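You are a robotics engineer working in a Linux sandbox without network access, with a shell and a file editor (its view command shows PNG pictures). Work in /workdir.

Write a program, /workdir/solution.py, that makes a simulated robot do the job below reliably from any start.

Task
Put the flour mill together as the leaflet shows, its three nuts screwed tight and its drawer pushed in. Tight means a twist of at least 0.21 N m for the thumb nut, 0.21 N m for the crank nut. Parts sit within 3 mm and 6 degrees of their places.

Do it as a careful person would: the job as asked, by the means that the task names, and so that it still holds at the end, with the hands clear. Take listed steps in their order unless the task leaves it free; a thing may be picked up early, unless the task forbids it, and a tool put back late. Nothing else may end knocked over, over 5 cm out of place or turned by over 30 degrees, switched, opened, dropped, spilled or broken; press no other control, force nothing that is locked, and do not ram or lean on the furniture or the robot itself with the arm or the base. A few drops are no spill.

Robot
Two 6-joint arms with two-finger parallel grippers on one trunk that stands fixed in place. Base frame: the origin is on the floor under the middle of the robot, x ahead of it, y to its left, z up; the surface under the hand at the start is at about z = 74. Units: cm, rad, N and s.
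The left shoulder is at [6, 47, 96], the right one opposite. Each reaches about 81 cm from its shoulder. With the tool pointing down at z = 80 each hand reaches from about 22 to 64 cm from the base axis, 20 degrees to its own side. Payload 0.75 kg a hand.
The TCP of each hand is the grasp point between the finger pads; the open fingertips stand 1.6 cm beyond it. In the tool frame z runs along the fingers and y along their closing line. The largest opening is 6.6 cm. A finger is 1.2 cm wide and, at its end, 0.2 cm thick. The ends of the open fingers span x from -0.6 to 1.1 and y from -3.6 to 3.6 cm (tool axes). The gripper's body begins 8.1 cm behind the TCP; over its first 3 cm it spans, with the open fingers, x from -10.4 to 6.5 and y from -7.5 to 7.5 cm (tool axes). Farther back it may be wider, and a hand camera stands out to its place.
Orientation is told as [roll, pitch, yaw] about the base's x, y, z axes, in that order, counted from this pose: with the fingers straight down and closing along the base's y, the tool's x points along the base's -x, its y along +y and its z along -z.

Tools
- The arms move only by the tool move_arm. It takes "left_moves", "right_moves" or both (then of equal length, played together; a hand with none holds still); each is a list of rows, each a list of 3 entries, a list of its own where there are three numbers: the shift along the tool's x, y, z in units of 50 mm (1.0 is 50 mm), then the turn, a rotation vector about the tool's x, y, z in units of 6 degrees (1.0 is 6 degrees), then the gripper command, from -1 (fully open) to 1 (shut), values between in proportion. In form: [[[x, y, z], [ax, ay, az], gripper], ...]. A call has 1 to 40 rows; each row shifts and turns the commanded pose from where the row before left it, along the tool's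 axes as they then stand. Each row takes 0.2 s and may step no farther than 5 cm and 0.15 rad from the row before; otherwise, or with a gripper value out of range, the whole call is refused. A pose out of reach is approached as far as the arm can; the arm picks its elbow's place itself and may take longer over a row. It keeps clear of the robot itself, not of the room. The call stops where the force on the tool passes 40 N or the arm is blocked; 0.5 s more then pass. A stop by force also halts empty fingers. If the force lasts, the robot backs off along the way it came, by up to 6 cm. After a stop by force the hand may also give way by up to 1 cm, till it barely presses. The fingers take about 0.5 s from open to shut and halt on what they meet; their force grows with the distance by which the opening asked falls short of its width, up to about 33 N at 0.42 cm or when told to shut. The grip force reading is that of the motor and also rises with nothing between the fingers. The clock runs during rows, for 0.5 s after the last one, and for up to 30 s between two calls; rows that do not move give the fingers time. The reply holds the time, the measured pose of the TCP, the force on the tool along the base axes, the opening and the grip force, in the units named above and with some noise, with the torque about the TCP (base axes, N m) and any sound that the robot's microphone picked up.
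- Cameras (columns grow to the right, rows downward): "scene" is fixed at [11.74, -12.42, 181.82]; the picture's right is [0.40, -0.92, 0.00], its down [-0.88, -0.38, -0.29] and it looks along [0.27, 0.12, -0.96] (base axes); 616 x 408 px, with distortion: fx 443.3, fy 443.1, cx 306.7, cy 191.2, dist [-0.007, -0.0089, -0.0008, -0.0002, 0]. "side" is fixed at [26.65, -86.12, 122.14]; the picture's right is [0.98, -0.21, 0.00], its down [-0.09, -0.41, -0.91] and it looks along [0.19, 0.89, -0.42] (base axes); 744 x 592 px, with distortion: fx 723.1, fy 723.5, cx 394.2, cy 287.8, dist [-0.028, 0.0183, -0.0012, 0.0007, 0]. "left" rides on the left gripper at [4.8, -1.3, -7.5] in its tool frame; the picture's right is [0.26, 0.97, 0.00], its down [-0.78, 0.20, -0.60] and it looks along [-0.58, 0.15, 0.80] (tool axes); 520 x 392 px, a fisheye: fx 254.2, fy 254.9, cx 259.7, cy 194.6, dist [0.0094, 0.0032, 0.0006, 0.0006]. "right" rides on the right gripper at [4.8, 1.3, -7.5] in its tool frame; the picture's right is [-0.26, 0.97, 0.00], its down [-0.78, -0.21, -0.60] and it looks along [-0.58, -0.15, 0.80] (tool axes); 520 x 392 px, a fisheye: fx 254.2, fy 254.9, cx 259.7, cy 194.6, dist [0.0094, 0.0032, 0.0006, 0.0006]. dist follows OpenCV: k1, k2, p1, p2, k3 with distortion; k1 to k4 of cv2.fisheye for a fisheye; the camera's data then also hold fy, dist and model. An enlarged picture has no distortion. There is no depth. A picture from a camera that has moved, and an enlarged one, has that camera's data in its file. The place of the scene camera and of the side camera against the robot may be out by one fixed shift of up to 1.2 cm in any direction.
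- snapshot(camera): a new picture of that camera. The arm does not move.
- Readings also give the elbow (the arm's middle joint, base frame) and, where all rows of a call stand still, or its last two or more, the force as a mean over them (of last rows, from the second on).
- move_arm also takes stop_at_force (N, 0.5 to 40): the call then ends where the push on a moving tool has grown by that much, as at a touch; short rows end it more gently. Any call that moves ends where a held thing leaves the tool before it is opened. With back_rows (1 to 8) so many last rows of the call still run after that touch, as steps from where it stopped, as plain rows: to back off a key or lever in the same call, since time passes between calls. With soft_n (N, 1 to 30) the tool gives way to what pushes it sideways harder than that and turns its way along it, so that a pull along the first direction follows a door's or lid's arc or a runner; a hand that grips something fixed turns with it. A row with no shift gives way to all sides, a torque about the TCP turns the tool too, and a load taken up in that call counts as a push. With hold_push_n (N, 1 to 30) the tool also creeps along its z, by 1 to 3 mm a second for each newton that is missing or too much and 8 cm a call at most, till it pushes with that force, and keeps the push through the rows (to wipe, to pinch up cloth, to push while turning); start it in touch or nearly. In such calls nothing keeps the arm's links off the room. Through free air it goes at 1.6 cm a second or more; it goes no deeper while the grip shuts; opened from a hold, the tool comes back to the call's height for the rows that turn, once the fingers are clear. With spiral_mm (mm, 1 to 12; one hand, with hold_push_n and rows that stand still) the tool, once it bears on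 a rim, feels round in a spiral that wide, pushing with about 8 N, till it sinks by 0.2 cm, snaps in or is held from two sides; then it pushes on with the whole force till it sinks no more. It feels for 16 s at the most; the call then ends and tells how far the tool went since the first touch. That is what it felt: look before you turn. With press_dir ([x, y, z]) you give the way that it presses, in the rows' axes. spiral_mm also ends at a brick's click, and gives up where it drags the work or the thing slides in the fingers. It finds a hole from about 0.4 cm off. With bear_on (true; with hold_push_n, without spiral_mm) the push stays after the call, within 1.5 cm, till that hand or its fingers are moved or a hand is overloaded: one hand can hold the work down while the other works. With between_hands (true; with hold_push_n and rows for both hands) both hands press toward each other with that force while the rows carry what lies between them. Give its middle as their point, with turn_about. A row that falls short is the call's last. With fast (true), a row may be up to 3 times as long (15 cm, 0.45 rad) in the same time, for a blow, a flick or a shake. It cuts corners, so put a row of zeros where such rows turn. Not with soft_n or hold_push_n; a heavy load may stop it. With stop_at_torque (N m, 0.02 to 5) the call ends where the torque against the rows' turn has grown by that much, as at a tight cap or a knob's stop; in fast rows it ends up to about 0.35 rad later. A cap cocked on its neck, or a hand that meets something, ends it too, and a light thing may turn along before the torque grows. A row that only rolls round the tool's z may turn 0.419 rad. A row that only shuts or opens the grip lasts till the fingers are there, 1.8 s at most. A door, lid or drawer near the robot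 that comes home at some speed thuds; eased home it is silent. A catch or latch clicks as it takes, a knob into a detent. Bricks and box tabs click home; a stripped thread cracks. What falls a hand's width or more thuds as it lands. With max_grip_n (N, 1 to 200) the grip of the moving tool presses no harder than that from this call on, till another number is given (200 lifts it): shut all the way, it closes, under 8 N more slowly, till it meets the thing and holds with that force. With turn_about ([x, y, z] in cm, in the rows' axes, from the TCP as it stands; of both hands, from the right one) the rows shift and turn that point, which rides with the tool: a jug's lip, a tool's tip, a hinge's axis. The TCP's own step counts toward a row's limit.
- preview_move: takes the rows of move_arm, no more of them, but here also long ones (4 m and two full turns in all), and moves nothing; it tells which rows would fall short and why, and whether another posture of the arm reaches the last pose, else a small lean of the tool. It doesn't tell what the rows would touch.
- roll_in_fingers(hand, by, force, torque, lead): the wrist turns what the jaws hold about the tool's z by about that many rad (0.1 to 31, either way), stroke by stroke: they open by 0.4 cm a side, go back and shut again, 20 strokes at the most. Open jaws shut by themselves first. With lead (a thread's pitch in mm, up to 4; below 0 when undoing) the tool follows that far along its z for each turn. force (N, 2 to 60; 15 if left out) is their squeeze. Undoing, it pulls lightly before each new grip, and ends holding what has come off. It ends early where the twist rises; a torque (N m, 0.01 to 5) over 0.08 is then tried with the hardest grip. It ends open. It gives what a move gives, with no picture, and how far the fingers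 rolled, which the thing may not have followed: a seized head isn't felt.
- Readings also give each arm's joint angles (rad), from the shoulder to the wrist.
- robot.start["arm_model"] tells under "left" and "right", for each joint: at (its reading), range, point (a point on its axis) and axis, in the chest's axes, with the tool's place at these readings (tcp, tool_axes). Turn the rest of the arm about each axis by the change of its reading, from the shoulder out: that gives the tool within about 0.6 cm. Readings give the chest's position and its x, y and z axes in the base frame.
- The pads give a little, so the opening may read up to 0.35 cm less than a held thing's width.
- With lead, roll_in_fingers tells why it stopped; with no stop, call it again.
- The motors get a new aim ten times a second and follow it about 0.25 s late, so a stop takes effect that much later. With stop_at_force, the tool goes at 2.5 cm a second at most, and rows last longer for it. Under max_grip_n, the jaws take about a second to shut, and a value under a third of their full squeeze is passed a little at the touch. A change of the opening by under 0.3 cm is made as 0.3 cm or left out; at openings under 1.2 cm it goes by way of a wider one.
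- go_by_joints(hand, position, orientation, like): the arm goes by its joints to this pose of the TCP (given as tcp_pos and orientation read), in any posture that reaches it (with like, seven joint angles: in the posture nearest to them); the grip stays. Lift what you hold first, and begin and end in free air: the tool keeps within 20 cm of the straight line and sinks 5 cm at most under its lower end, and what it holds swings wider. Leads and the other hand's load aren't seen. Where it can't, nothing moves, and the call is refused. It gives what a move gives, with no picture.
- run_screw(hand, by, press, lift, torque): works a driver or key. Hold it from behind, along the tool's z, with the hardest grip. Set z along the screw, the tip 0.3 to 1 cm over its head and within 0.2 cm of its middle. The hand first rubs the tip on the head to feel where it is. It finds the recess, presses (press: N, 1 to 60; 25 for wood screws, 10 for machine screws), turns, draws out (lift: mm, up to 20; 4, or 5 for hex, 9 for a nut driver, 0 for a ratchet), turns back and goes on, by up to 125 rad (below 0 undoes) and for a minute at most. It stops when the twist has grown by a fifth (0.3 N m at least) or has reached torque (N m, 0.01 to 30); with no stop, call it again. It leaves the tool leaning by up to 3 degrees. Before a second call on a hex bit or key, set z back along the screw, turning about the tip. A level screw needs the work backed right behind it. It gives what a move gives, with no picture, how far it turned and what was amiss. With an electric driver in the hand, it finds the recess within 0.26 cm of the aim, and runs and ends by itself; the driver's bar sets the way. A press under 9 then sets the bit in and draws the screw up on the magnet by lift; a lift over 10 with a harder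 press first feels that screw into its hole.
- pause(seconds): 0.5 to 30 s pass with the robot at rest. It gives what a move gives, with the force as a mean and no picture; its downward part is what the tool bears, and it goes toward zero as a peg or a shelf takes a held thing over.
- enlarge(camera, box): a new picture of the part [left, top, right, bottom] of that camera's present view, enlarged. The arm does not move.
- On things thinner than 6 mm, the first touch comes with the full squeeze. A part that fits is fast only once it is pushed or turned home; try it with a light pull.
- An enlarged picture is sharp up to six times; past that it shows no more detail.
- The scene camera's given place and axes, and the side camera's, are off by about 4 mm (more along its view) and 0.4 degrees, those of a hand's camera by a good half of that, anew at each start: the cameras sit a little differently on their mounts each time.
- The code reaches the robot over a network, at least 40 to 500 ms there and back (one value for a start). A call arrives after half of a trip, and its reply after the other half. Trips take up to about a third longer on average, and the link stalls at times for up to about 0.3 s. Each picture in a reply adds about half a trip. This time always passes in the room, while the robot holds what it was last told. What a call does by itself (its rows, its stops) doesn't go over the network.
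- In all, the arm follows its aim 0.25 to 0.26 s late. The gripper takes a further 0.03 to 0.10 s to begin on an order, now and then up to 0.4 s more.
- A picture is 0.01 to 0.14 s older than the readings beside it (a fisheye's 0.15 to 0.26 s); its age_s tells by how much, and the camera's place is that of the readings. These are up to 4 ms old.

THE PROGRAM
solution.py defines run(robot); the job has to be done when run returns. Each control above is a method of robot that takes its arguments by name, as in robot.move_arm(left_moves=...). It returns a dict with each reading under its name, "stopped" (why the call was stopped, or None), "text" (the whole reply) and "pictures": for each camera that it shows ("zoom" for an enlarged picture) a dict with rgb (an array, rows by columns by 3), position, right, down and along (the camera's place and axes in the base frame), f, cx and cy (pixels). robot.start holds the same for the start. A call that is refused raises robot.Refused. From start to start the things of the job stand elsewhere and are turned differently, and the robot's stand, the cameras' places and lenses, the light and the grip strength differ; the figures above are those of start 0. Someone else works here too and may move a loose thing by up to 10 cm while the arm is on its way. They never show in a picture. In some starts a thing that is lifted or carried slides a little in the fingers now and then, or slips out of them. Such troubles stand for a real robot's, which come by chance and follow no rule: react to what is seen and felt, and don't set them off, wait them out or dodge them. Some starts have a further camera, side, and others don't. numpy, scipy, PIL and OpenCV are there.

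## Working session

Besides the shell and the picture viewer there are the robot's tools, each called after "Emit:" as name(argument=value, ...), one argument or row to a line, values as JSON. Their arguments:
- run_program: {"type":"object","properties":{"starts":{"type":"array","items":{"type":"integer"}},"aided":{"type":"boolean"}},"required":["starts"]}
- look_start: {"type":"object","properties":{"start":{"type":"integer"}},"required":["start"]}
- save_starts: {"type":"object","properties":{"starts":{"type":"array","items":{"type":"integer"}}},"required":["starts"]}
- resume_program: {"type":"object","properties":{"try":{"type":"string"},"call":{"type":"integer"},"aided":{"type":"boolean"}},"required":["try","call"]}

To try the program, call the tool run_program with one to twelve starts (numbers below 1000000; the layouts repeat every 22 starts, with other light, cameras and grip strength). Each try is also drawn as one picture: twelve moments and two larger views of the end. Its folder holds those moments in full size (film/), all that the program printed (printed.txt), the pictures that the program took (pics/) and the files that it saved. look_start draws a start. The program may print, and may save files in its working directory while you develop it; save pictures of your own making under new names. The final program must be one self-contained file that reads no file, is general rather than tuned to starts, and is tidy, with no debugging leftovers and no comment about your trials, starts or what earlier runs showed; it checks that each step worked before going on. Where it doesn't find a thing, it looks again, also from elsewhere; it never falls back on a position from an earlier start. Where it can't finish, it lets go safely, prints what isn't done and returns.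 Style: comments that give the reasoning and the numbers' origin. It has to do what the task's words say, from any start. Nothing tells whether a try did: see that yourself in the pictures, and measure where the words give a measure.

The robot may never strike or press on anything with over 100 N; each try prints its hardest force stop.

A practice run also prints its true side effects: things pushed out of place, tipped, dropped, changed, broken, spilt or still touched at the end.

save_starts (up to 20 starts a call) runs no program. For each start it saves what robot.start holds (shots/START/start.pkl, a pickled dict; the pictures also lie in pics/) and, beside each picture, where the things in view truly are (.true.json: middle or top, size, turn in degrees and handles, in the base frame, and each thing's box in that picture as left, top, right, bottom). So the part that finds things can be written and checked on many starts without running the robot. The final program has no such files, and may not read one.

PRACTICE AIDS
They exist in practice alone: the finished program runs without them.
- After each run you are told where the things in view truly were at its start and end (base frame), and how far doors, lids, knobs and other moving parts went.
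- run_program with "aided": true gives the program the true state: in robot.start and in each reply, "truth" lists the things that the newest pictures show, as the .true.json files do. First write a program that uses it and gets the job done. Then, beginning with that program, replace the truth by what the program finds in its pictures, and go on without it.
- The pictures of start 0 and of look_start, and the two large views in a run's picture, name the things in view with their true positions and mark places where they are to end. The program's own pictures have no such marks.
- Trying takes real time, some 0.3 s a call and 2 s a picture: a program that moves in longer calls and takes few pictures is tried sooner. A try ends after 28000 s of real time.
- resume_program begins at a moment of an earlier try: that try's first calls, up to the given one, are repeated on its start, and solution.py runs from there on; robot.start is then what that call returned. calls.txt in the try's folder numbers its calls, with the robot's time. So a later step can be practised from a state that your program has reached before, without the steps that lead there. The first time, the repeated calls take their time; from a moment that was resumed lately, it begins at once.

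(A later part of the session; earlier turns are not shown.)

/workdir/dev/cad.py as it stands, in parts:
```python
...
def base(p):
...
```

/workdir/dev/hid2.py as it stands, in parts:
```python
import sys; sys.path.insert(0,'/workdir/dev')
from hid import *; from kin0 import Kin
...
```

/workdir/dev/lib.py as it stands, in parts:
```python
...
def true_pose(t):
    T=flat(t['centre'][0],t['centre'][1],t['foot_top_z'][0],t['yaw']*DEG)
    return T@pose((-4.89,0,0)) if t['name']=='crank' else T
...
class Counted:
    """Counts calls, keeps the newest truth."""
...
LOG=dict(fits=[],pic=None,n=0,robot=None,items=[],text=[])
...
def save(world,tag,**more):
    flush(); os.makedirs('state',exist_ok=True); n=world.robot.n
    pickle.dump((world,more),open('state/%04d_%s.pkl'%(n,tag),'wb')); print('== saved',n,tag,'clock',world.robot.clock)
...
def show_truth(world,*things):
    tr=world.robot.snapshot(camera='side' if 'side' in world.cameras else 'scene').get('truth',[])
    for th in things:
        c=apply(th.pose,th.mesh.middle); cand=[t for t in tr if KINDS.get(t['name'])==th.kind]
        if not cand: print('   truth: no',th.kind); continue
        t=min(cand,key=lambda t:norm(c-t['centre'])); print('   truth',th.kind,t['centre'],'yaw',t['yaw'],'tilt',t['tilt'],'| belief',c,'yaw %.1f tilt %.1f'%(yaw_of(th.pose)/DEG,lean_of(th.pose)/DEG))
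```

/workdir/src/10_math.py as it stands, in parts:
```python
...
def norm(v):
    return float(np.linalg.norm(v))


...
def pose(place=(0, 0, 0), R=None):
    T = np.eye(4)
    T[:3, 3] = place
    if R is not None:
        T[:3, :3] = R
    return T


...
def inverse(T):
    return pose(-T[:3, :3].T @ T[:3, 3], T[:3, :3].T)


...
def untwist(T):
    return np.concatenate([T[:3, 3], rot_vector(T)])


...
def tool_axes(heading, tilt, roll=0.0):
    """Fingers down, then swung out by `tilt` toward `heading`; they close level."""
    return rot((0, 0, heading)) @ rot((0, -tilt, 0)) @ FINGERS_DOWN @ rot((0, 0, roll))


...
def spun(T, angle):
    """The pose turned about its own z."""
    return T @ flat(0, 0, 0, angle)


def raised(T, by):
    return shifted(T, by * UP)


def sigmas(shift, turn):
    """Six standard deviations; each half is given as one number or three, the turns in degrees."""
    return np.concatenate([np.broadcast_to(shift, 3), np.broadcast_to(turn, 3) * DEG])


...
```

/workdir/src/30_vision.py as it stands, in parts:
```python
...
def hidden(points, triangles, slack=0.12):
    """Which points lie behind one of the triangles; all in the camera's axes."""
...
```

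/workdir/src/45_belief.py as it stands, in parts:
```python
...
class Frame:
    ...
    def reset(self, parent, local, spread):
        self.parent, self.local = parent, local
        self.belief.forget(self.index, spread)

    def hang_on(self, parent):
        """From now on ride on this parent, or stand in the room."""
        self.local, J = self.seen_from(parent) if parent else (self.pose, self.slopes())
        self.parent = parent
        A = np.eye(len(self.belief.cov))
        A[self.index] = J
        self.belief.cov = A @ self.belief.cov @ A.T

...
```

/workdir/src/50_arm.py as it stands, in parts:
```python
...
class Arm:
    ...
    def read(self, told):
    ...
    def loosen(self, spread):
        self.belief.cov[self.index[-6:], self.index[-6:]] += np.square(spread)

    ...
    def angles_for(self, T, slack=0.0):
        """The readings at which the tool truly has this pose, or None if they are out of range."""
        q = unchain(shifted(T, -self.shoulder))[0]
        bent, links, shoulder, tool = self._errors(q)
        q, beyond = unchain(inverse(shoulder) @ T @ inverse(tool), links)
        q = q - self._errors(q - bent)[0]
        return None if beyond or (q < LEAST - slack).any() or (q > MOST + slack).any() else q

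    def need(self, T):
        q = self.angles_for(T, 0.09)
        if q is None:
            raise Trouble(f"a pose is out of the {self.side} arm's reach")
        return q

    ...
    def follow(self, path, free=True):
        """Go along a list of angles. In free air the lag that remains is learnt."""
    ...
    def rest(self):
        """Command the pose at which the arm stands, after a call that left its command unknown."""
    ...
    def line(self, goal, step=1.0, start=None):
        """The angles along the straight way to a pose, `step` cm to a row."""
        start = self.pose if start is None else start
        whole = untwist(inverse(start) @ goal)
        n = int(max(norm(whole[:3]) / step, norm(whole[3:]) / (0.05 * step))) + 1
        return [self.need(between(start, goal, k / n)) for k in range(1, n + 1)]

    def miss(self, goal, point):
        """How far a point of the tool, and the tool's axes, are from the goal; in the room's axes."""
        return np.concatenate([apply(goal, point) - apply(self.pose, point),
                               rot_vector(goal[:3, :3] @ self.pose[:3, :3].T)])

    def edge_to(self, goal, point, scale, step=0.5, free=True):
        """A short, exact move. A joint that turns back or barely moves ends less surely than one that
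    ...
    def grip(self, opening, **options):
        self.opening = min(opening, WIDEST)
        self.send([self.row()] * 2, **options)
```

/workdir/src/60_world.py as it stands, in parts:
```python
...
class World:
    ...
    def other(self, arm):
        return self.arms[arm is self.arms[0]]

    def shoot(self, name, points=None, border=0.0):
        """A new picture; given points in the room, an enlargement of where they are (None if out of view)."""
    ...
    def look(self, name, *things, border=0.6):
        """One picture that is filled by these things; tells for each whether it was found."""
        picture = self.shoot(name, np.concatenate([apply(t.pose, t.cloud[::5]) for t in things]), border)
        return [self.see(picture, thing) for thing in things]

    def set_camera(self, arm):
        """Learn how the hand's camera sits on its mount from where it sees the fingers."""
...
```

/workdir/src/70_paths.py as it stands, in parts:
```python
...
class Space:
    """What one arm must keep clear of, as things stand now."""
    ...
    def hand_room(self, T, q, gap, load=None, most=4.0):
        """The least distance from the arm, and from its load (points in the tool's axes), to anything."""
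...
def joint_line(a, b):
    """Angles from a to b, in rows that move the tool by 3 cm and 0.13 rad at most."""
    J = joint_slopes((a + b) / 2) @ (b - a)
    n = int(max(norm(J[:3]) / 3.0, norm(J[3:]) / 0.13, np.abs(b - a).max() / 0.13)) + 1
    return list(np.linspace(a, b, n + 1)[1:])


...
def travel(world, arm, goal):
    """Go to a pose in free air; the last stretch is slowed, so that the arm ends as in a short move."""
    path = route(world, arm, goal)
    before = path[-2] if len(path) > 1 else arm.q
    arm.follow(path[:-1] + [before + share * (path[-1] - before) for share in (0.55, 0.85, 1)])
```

```bash
cd /workdir && cat > src/75_parts.py <<'E'
# ---------------------------------------------------------------------------
# The parts, and how they are held
# ---------------------------------------------------------------------------

# mesh; fold: in how many turns it fits; spot: the point of the part between the fingertips;
# width: its width there; headings: of the hand against the part (None: any); tilts: of the hand,
# the best first (degrees).
Kind = collections.namedtuple("Kind", "mesh fold spot width headings tilts")
ROUND = 24
KINDS = {
    "base": Kind(base_mesh, 1, None, 0, None, ()),
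    "board": Kind(board_mesh, 1, None, 0, None, ()),
    "bushing": Kind(bushing_mesh, ROUND, (0, 0, 1.3), 2.6, None, (35, 25, 42, 15, 0)),
    "spindle": Kind(spindle_mesh, 4, (0, 0, 9.5), 1.0, None, (35, 42, 25, 50)),
    "burr": Kind(burr_mesh, 4, (0, 0, 2.25), 2.4, None, (42, 35, 48)),
    "housing": Kind(housing_mesh, 2, (0, 0, 2.8), 5.8, None, (42, 35, 48)),
    "hopper": Kind(hopper_mesh, ROUND, (0, 4.275, 4.75), 0.25, (0, 180), (20, 30, 10, 0, 40)),
    "spacer": Kind(spacer_mesh, ROUND, (0, 0, 6.3), 1.6, None, (35, 25, 42, 15, 50)),
    "bridge": Kind(bridge_mesh, 2, (0, 0, 0.2), 3.0, (0, 180), (25, 15, 35, 0, 42)),
    "crank": Kind(crank_mesh, 1, (4.5, 0, 0.9), 1.3, (0, 180), (20, 10, 30, 0, 40)),
    "thumb nut": Kind(thumb_nut_mesh, ROUND, (0, 0, 0.45), 2.8, None, (0,)),
    "crank nut": Kind(crank_nut_mesh, ROUND, (0, 0, 1.35), 2.95, None, (0,)),
    "drawer": Kind(drawer_mesh, 1, (0, -1, 2.5), 5.8, (90, 270), (35, 25, 42, 15)),
}


def hand_on(kind, heading, tilt):
    """The tool's pose in the axes of a part that it holds."""
    R = tool_axes(heading * DEG, tilt * DEG)
    # The part's axis leaves the pad near its lower corner, so that it crosses as much pad as can be.
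    # A nut's axis has to be the tool's own.
    x = 0.0 if kind.endswith("nut") and tilt == 0 else PAD_X + tilt / 160
    return pose(np.array(KINDS[kind].spot) - R @ (x, 0, TIP), R)


def open_for(kind):
    return min(KINDS[kind].width + 1.6, WIDEST)


def ease(arm, space, T, gap, heights):
    """How well the hand fares at these heights over a pose: 0 at best, None where it cannot be."""
    path = [arm.angles_for(raised(T, h)) for h in heights]
    if any(q is None for q in path):
        return None
    room = 2.0
    for h, q in zip(heights, path):
        room = min(room, space.hand_room(raised(T, h), q, gap, most=2.0) + (1.0 if T[2, 3] < TABLE + 3 else 0))
        if room < 0.45:
            return None
    q = np.array(path)
    strain = (max(0.0, 0.7 - q[:, 2].min()) * 3 + max(0.0, 0.7 - q[:, 4].min()) * 3
              + max(0.0, np.abs(q[:, 3]).max() - 1.0) * 0.3 + np.abs(q[:, 5]).max() * 0.1)
    return -strain - (2.0 - room) ** 2


def holds(kind):
    spec = KINDS[kind]
    return [(heading, tilt) for tilt in spec.tilts for heading in spec.headings or range(0, 360, 15)]


def turns(kind):
    return [k * 2 * math.pi / KINDS[kind].fold for k in range(KINDS[kind].fold)]


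def options(world, arm, thing, T, heights):
    """For each tilt and heading, the ease of holding the thing where it has the pose T."""
    space, found = Space(world, arm, without=(thing, world.other(arm))), {}
    own = cKDTree(thing.cloud)
    tried = {}
    for (heading, tilt), turn in itertools.product(holds(thing.kind), turns(thing.kind)):
        hand = spun(T, turn) @ hand_on(thing.kind, heading, tilt)
        key = tuple(np.round(hand[:3].ravel(), 3))
        if key not in tried:
            tried[key] = ease(arm, space, hand, open_for(thing.kind), heights)
        if tried[key] is not None:
            found[heading, tilt, turn] = tried[key]
    return found
E
cat > solution.py <<'E'
import sys; sys.path.insert(0,'/workdir/dev')
import lib
from lib import *
def setup(robot):
    robot=Counted(robot); LOG['robot']=robot
    w=World(robot); w.surroundings=[]
    L,R=w.arms
    for a in w.arms:
        a.rest()
        w.set_camera(a); print(a.side,untwist(inverse(w.cameras[a.side].told)@w.cameras[a.side].local))
        travel(w,a,pose((25,55*a.sign,108),tool_axes(0.3*a.sign,0))) if 0 else a.follow(joint_line(a.q,a.need(pose((27,52*a.sign,110),tool_axes(0,0)))))
    truth=robot.snapshot(camera='scene')['truth']
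    for t in truth:
        if t['name'] in NAMES:
            k=NAMES[t['name']]; th=w.add(k,KINDS[k].mesh()); th.mesh.name=k; th.known=True
            th.reset(None,true_pose(t),sigmas((.3,.3,.01),(.05,.05,1.5)))
    w.base=[t for t in w.things if t.kind=='base'][0]
    return w
def get(w,k,i=0): return [t for t in w.things if t.kind==k][i]
def run(robot):
    w=setup(robot); L,R=w.arms
    print(w.look('scene',w.base)); print(w.look('scene',*[t for t in w.things if t.pose[1,3]>15]))
    th=get(w,'bushing',1); seat=w.base.pose@pose((0,0,5.65))
    t0=time.time(); A=options(w,L,th,th.pose,(0,3,6)); B=options(w,L,th,seat,(0,3,6)); print(time.time()-t0)
    for tilt in KINDS['bushing'].tilts:
        print(tilt,max([(round(v,2),k[0]) for k,v in A.items() if k[1]==tilt and k[2]==0],default=None),max([(round(v,2),k[0]) for k,v in B.items() if k[1]==tilt and k[2]==0],default=None))
    tilt=35; h=max((v,k[0]) for k,v in A.items() if k[1]==tilt and k[2]==0)[1]; h2=max((v,k[0]) for k,v in B.items() if k[1]==tilt and k[2]==0)[1]
    L.grip(open_for('bushing')); G=hand_on('bushing',h,tilt)
    travel(w,L,raised(th.pose@G,7))
    pic=w.shoot('left')
    for t in sorted(w.things,key=lambda t:-t.mesh.radius): 
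        if norm(t.pose[:3,3]-L.pose[:3,3])<35: w.see(pic,t)
    print('hidden',L.hidden[:6]/DEG)
    tip=(PAD_X,0,TIP); S=sigmas((.03,.03,.06),1)
    for hgt in (4,2,0.8,0):
        L.edge_to(raised(th.pose@G,hgt),tip,S); print(hgt,L.miss(raised(th.pose@G,hgt),tip)[:3]*10,L.extra*1000)
        if hgt in (4,2,0): w.look('left',th)
    for k in range(3):
        L.edge_to(th.pose@G,tip,S); print(L.miss(th.pose@G,tip)[:3]*10)
    save(w,'pregrip')
    L.grip(0); print('gap',L.gap,L.reply['left_grip_force'],L.miss(th.pose@G,tip)[:3]*10)
    th.hang_on(L); L.held=th; th.loosen(sigmas(.15,2))
    w.look('left',th)
    L.follow(L.line(raised(L.pose,4))); th.loosen(sigmas(.1,2)); w.look('left',th); print('in hand',untwist(inverse(inverse(G))@th.local),'gap',L.gap)
    show_truth(w,th)
    turn=(h2-h)*DEG
    goal=lambda z:raised(spun(w.base.pose@pose((0,0,5.65)),turn+0),z)@inverse(th.local)
    travel(w,L,goal(5)); w.look('left',w.base); th.loosen(sigmas(.05,1)); w.look('left',th)
    save(w,'hover',turn=turn)
    foot=th.local[:3,3]; S=sigmas((.02,.02,.08),.5)
    for hgt in (3,2.2,1.7,1.6,1.55):
        L.edge_to(goal(hgt),foot,S); print(hgt,L.miss(goal(hgt),foot)[:3]*10,L.miss(goal(hgt),foot)[3:]/DEG)
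        if hgt in (3,1.7): w.look('left',w.base); w.look('left',th)
    show_truth(w,th,w.base); save(w,'near',turn=turn)
    for hgt in (1.1,0.7,0.3,0.0,-0.3):
        L.edge_to(goal(hgt),foot,S,free=False); print(hgt,L.miss(goal(hgt),foot)[:3]*10,L.reply['left_ft_force'],L.reply['text'][:60].replace('\n',' '))
    w.look('left',w.base); th.loosen(sigmas(.05,1)); w.look('left',th); print('rel',untwist(inverse(w.base.pose)@th.pose))
    show_truth(w,th,w.base)
    L.grip(3.8); th.hang_on(w.base); L.held=None; L.follow(L.line(raised(L.pose,3))); w.look('left',w.base); th.loosen(sigmas(.1,2)); w.look('left',th); print('rel',untwist(th.local))
    show_truth(w,th,w.base); save(w,'done')
E
sed -i 's/^KINDS={/NAMES={/; s/KINDS.get(t/NAMES.get(t/' dev/lib.py
```

```text
(no output)
```

Emit:
run_program(
  starts=[0],
  aided=true,
)

```text
start 0: the program crashed; ended at 14 s after 15 calls; force stops 0; side effects: none; picture: runs/013_start0/film.png
truly, at the start (base frame, cm): flour mill base middle [46.5, -2.0, 83.5], turned -92.0 degrees; flour drawer middle [38.0, -36.5, 76.2], turned 87.0 degrees; bushing middle [46.3, 39.1, 76.9], turned -93.0 degrees; bushing middle [46.0, 33.1, 76.9], turned -93.0 degrees; spindle middle [52.5, 22.8, 82.1], turned -93.0 degrees; cone burr middle [45.1, 25.7, 77.6], turned -93.0 degrees; burr housing middle [29.4, -10.7, 76.3], turned -30.0 degrees; hopper middle [39.7, -24.7, 76.6], turned -153.0 degrees; spacer middle [53.8, 38.8, 80.4], turned -93.0 degrees; spacer middle [53.5, 32.8, 80.4], turned -93.0 degrees; bridge bar middle [38.5, 33.5, 77.2], turned -93.0 degrees; crank middle [48.8, -26.3, 76.9], turned 87.0 degrees; thumb nut middle [34.8, 11.6, 74.7], turned 65.0 degrees; thumb nut middle [30.4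, 1.7, 74.7], turned -32.0 degrees; crank nut middle [38.4, 21.5, 77.3], turned 87.0 degrees; mill parts board middle [45.9, 30.1, 76.0], turned -93.0 degrees
truly, at the end (base frame, cm): flour mill base middle [46.5, -2.0, 83.5], turned -92.0 degrees; flour drawer middle [38.0, -36.5, 76.2], turned 87.0 degrees; bushing middle [46.3, 39.1, 76.9], turned -93.0 degrees; bushing middle [46.0, 33.1, 76.9], turned -93.0 degrees; spindle middle [52.5, 22.8, 82.1], turned -93.0 degrees; cone burr middle [45.1, 25.7, 77.6], turned -93.0 degrees; burr housing middle [29.4, -10.7, 76.3], turned -30.0 degrees; hopper middle [39.7, -24.7, 76.6], turned -153.0 degrees; spacer middle [53.8, 38.8, 80.4], turned -93.0 degrees; spacer middle [53.5, 32.8, 80.4], turned -93.0 degrees; bridge bar middle [38.5, 33.5, 77.2], turned -93.0 degrees; crank middle [48.8, -26.3, 76.9], turned 87.0 degrees; thumb nut middle [34.8, 11.6, 74.7], turned 65.0 degrees; thumb nut middle [30.4, 1.7, 74.7], turned -32.0 degrees; crank nut middle [38.4, 21.5, 77.3], turned 87.0 degrees; pusher middle [36.1, -63.8, 79.6], turned -90.0 degrees
   fit 3 fingers   le f 450 sup 0.84 odd 1.7 n  178 d [ 3.5 -0.6 -2.1  0.1  0.2  0. ] 0.03s
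   fit 5 fingers   le f 737 sup 0.86 odd 0.3 n  290 d [ 0.  0. -0.  0. -0.  0.] 0.03s
left [-0.04  0.13  0.38 -0.    0.   -0.  ]
   fit 9 fingers   ri f 440 sup 0.84 odd 1.4 n  174 d [-1.8  1.4  1.7  0.  -0.   0. ] 0.03s
   fit 11 fingers   ri f 787 sup 0.82 odd 0.6 n  297 d [-0.   0.   0.   0.1 -0.   0. ] 0.02s
right [-0.2  -0.   -0.22  0.    0.   -0.  ]
   fit 14 base      sc f2168 sup 0.72 odd 1.5 n  841 d [-7.5  4.   4.6  0.5  0.2 -0.2] 0.07s
[True]
   fit 15 bushing   sc f1697 sup 0.83 odd 0.7 n  113 d [-2.7 -0.  -0.   0.   0.  -0. ] 0.05s
   fit 15 bushing   sc f1697 sup 0.82 odd 0.4 n  117 d [-1.4 -0.2 -0.3  0.  -0.   0. ] 0.01s
   fit 15 spindle   sc f1697 sup 0.50 odd 0.7 n  254 d [-0.5  0.6 -0.  -0.1  0.  -0.3] 0.02s
   fit 15 burr      sc f1697 sup 0.74 odd 0.1 n  167 d [-0.3  0.1 -0.1  0.   0.   0. ] 0.01s
   fit 15 spacer    sc f1697 sup 0.56 odd 0.4 n  130 d [ 0.1  0.4 -0.2 -0.  -0.  -0. ] 0.01s
   fit 15 spacer    sc f1697 sup 0.51 odd 0.4 n  131 d [ 0.2  0.2 -0.2 -0.  -0.  -0.1] 0.01s
   fit 15 bridge    sc f1697 sup 0.66 odd 0.7 n  401 d [-0.8 -0.7  0.8  0.   0.  -0. ] 0.02s
   fit 15 crank nut sc f1697 sup 0.79 odd 0.3 n   76 d [ 0.3  0.7  0.   0.   0.  -0.1] 0.01s
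[True, True, True, True, True, True, True, True]
0.5681862831115723
35 (np.float64(-0.22), 150) None
25 (np.float64(-0.2), 150) None
42 (np.float64(-0.6), 15) None
15 (np.float64(-0.15), 135) None
0 (np.float64(-0.0), 75) None
Traceback (most recent call last):
  File "solution.py", line 27, in run
    tilt=35; h=max((v,k[0]) for k,v in A.items() if k[1]==tilt and k[2]==0)[1]; h2=max((v,k[0]) for k,v in B.items() if k[1]==tilt and k[2]==0)[1]
                                                                                   ~~~^^^^^^^^^^^^^^^^^^^^^^^^^^^^^^^^^^^^^^^^^^^^^^^^^^^^^^^^^
ValueError: max() iterable argument is empty
```

```bash
cd /workdir && python - <<'E'
s=open('src/75_parts.py').read()
s=s.replace("space.hand_room(raised(T, h), q, gap, most=2.0) + (1.0 if T[2, 3] < TABLE + 3 else 0))","space.hand_room(raised(T, max(h, 1.0)), q, gap, most=2.0))")
s=s.replace("+ max(0.0, np.abs(q[:, 3]).max() - 1.0) * 0.3 + np.abs(q[:, 5]).max() * 0.1)","+ 0.2 * np.abs(q[:, 3]).max() ** 2 + 0.05 * np.abs(q[:, 5]).max() ** 2)")
s=s.replace("return -strain - (2.0 - room) ** 2","return -strain - (2.0 - room) ** 2 / 2")
open('src/75_parts.py','w').write(s)
E
```

```text
(no output)
```

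Emit:
run_program(
  starts=[0],
  aided=true,
)

```text
start 0: the program ran to its end; ended at 51 s after 59 calls; force stops 0; side effects: none; picture: runs/014_start0/film.png
truly, at the start (base frame, cm): flour mill base middle [46.5, -2.0, 83.5], turned -92.0 degrees; flour drawer middle [38.0, -36.5, 76.2], turned 87.0 degrees; bushing middle [46.3, 39.1, 76.9], turned -93.0 degrees; bushing middle [46.0, 33.1, 76.9], turned -93.0 degrees; spindle middle [52.5, 22.8, 82.1], turned -93.0 degrees; cone burr middle [45.1, 25.7, 77.6], turned -93.0 degrees; burr housing middle [29.4, -10.7, 76.3], turned -30.0 degrees; hopper middle [39.7, -24.7, 76.6], turned -153.0 degrees; spacer middle [53.8, 38.8, 80.4], turned -93.0 degrees; spacer middle [53.5, 32.8, 80.4], turned -93.0 degrees; bridge bar middle [38.5, 33.5, 77.2], turned -93.0 degrees; crank middle [48.8, -26.3, 76.9], turned 87.0 degrees; thumb nut middle [34.8, 11.6, 74.7], turned 65.0 degrees; thumb nut middle [30.4, 1.7, 74.7], turned -32.0 degrees; crank nut middle [38.4, 21.5, 77.3], turned 87.0 degrees; mill parts board middle [45.9, 30.1, 76.0], turned -93.0 degrees
truly, at the end (base frame, cm): flour mill base middle [46.5, -2.0, 83.5], turned -92.0 degrees; flour drawer middle [38.0, -36.5, 76.2], turned 87.0 degrees; bushing middle [46.3, 39.1, 76.9], turned -93.0 degrees; bushing middle [47.0, -2.5, 81.8], turned -152.0 degrees; spindle middle [52.5, 22.8, 82.1], turned -93.0 degrees; cone burr middle [45.1, 25.7, 77.6], turned -93.0 degrees; burr housing middle [29.4, -10.7, 76.3], turned -30.0 degrees; hopper middle [39.7, -24.7, 76.6], turned -153.0 degrees; spacer middle [53.8, 38.8, 80.4], turned -93.0 degrees; spacer middle [53.5, 32.8, 80.4], turned -93.0 degrees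; bridge bar middle [38.5, 33.5, 77.2], turned -93.0 degrees; crank middle [48.8, -26.3, 76.9], turned 87.0 degrees; thumb nut middle [34.8, 11.6, 74.7], turned 65.0 degrees; thumb nut middle [30.4, 1.7, 74.7], turned -32.0 degrees; crank nut middle [38.4, 21.5, 77.3], turned 87.0 degrees; flour mill leaflet middle [64.9, -21.7, 87.3], turned -89.0 degrees
.0, 81.2] yaw -93.0 tilt 0 | belief [46.31 33.06 81.37] yaw -93.9 tilt 1.0
   fit 35 base      le f 254 sup 0.79 odd 1.2 n  557 d [-1.3  2.1  0.3  0.3  0.1  0.3] 0.08s
   fit 36 bushing   le f1165 sup 0.72 odd 0.1 n  385 d [-0.  -0.  -0.   0.   0.1  0.1] 0.07s
== saved 36 hover clock 37.0
3 [-0.17 -0.58  1.28] [-0.39  0.14  0.51]
   fit 38 base      le f 254 sup 0.73 odd 5.0 n  459 d [-0.6 -0.5 -1.   0.1  0.1  0. ] 0.03s
   fit 39 bushing   le f1155 sup 0.76 odd 0.3 n  381 d [ 0.  0.  0. -0. -0. -0.] 0.06s
2.2 [ 0.58 -0.51  0.02] [ 0.01 -0.29  0.04]
1.7 [ 1.19 -1.34  2.4 ] [-0.44 -0.55  0.05]
   fit 42 base      le f 254 sup 0.71 odd 3.3 n  406 d [-0.   0.   0.5 -0.2  0.   0. ] 0.05s
   fit 43 bushing   le f1155 sup 0.77 odd 0.2 n  381 d [ 0. -0.  0.  0. -0. -0.] 0.06s
1.6 [ 0.55 -0.42  2.1 ] [-0.15 -0.24  0.18]
1.55 [-0.17  1.06  1.15] [0.2  0.08 0.17]
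   truth bushing [46.6, -2.1, 81.9] yaw -152.0 tilt 1 | belief [46.5  -2.18 82.04] yaw -152.3 tilt 0.2
   truth base [46.5, -2.0, 83.5] yaw -92.0 tilt 0 | belief [46.48 -2.08 83.5 ] yaw -92.2 tilt 0.0
== saved 46 near clock 42.7
1.1 [-0.89  0.73 -1.54] [-1.9, 2.7, 3.2] clock: 43.5 left_tcp_pos: [46.68, -1.41, 83.33] left_orienta
0.7 [-1.69  1.78 -5.5 ] [1.0, -2.3, 5.6] clock: 44.5 left_tcp_pos: [46.74, -1.51, 83.32] left_orienta
0.3 [-2.86  2.25 -9.42] [1.3, -1.6, 9.1] clock: 45.5 left_tcp_pos: [46.85, -1.54, 83.31] left_orienta
0.0 [ -3.82   3.45 -12.39] [0.9, -4.0, 11.9] clock: 46.6 left_tcp_pos: [46.93, -1.63, 83.3] left_orientat
-0.3 [ -4.7    4.72 -15.35] [-2.6, 2.5, 13.1] clock: 48.0 left_tcp_pos: [47.0, -1.76, 83.29] left_orientat
   fit 52 base      le f 254 sup 0.71 odd 4.3 n  388 d [ 0.1  0.3  0.7 -0.   0.   0. ] 0.03s
   fit 53 bushing   le f1155 sup 0.75 odd 0.2 n  382 d [-0.  -0.   0.  -0.1  0.1  0.1] 0.07s
rel [ 0.45  0.52  6.84  0.04 -0.   -1.06]
   truth bushing [47.0, -2.4, 81.8] yaw -152.0 tilt 1 | belief [46.97 -2.54 81.79] yaw -152.6 tilt 2.1
   truth base [46.5, -2.0, 83.5] yaw -92.0 tilt 0 | belief [46.49 -2.08 83.5 ] yaw -92.1 tilt 0.0
   fit 57 base      le f 254 sup 0.65 odd 6.7 n  439 d [ 0.1 -0.1  1.8  0.1  0.   0. ] 0.04s
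   fit 58 bushing   le f1215 sup 0.36 odd 3.7 n  306 d [-1.2  2.5  2.5 -0.2  0.9 -0.3] 0.04s
rel [ 0.48  0.42  6.2   0.03  0.02 -1.06]
   truth bushing [47.0, -2.5, 81.8] yaw -152.0 tilt 0 | belief [46.87 -2.58 81.15] yaw -152.9 tilt 1.7
   truth base [46.5, -2.0, 83.5] yaw -92.0 tilt 0 | belief [46.49 -2.08 83.5 ] yaw -92.1 tilt 0.0
== saved 59 done clock 50.7
```

```bash
cd /workdir; ls; wc -l src/*.py dev/*.py solution.py; cat solution.py
```

```text
dev
pics
runs
shots
solution.py
src
start0
  134 src/10_math.py
  109 src/20_mesh.py
  188 src/30_vision.py
  148 src/40_shapes.py
   81 src/45_belief.py
  269 src/50_arm.py
  187 src/60_world.py
  103 src/70_paths.py
   77 src/75_parts.py
    7 dev/an1.py
   89 dev/cad.py
   75 dev/finger.py
   56 dev/fitcad.py
   51 dev/hid.py
   29 dev/hid2.py
   85 dev/kin0.py
   61 dev/lib.py
   13 dev/meas.py
   11 dev/mont.py
   12 dev/ov1.py
   60 solution.py
 1845 total
import sys; sys.path.insert(0,'/workdir/dev')
import lib
from lib import *
def setup(robot):
    robot=Counted(robot); LOG['robot']=robot
    w=World(robot); w.surroundings=[]
    L,R=w.arms
    for a in w.arms:
        a.rest()
        w.set_camera(a); print(a.side,untwist(inverse(w.cameras[a.side].told)@w.cameras[a.side].local))
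        travel(w,a,pose((25,55*a.sign,108),tool_axes(0.3*a.sign,0))) if 0 else a.follow(joint_line(a.q,a.need(pose((27,52*a.sign,110),tool_axes(0,0)))))
    truth=robot.snapshot(camera='scene')['truth']
    for t in truth:
        if t['name'] in NAMES:
            k=NAMES[t['name']]; th=w.add(k,KINDS[k].mesh()); th.mesh.name=k; th.known=True
            th.reset(None,true_pose(t),sigmas((.3,.3,.01),(.05,.05,1.5)))
    w.base=[t for t in w.things if t.kind=='base'][0]
    return w
def get(w,k,i=0): return [t for t in w.things if t.kind==k][i]
def run(robot):
    w=setup(robot); L,R=w.arms
    print(w.look('scene',w.base)); print(w.look('scene',*[t for t in w.things if t.pose[1,3]>15]))
    th=get(w,'bushing',1); seat=w.base.pose@pose((0,0,5.65))
    t0=time.time(); A=options(w,L,th,th.pose,(0,3,6)); B=options(w,L,th,seat,(0,3,6)); print(time.time()-t0)
    for tilt in KINDS['bushing'].tilts:
        print(tilt,max([(round(v,2),k[0]) for k,v in A.items() if k[1]==tilt and k[2]==0],default=None),max([(round(v,2),k[0]) for k,v in B.items() if k[1]==tilt and k[2]==0],default=None))
    tilt=35; h=max((v,k[0]) for k,v in A.items() if k[1]==tilt and k[2]==0)[1]; h2=max((v,k[0]) for k,v in B.items() if k[1]==tilt and k[2]==0)[1]
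    L.grip(open_for('bushing')); G=hand_on('bushing',h,tilt)
    travel(w,L,raised(th.pose@G,7))
    pic=w.shoot('left')
    for t in sorted(w.things,key=lambda t:-t.mesh.radius): 
        if norm(t.pose[:3,3]-L.pose[:3,3])<35: w.see(pic,t)
    print('hidden',L.hidden[:6]/DEG)
    tip=(PAD_X,0,TIP); S=sigmas((.03,.03,.06),1)
    for hgt in (4,2,0.8,0):
        L.edge_to(raised(th.pose@G,hgt),tip,S); print(hgt,L.miss(raised(th.pose@G,hgt),tip)[:3]*10,L.extra*1000)
        if hgt in (4,2,0): w.look('left',th)
    for k in range(3):
        L.edge_to(th.pose@G,tip,S); print(L.miss(th.pose@G,tip)[:3]*10)
    save(w,'pregrip')
    L.grip(0); print('gap',L.gap,L.reply['left_grip_force'],L.miss(th.pose@G,tip)[:3]*10)
    th.hang_on(L); L.held=th; th.loosen(sigmas(.15,2))
    w.look('left',th)
    L.follow(L.line(raised(L.pose,4))); th.loosen(sigmas(.1,2)); w.look('left',th); print('in hand',untwist(inverse(inverse(G))@th.local),'gap',L.gap)
    show_truth(w,th)
    turn=(h2-h)*DEG
    goal=lambda z:raised(spun(w.base.pose@pose((0,0,5.65)),turn+0),z)@inverse(th.local)
    travel(w,L,goal(5)); w.look('left',w.base); th.loosen(sigmas(.05,1)); w.look('left',th)
    save(w,'hover',turn=turn)
    foot=th.local[:3,3]; S=sigmas((.02,.02,.08),.5)
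    for hgt in (3,2.2,1.7,1.6,1.55):
        L.edge_to(goal(hgt),foot,S); print(hgt,L.miss(goal(hgt),foot)[:3]*10,L.miss(goal(hgt),foot)[3:]/DEG)
        if hgt in (3,1.7): w.look('left',w.base); w.look('left',th)
    show_truth(w,th,w.base); save(w,'near',turn=turn)
    for hgt in (1.1,0.7,0.3,0.0,-0.3):
        L.edge_to(goal(hgt),foot,S,free=False); print(hgt,L.miss(goal(hgt),foot)[:3]*10,L.reply['left_ft_force'],L.reply['text'][:60].replace('\n',' '))
    w.look('left',w.base); th.loosen(sigmas(.05,1)); w.look('left',th); print('rel',untwist(inverse(w.base.pose)@th.pose))
    show_truth(w,th,w.base)
    L.grip(3.8); th.hang_on(w.base); L.held=None; L.follow(L.line(raised(L.pose,3))); w.look('left',w.base); th.loosen(sigmas(.1,2)); w.look('left',th); print('rel',untwist(th.local))
    show_truth(w,th,w.base); save(w,'done')
```

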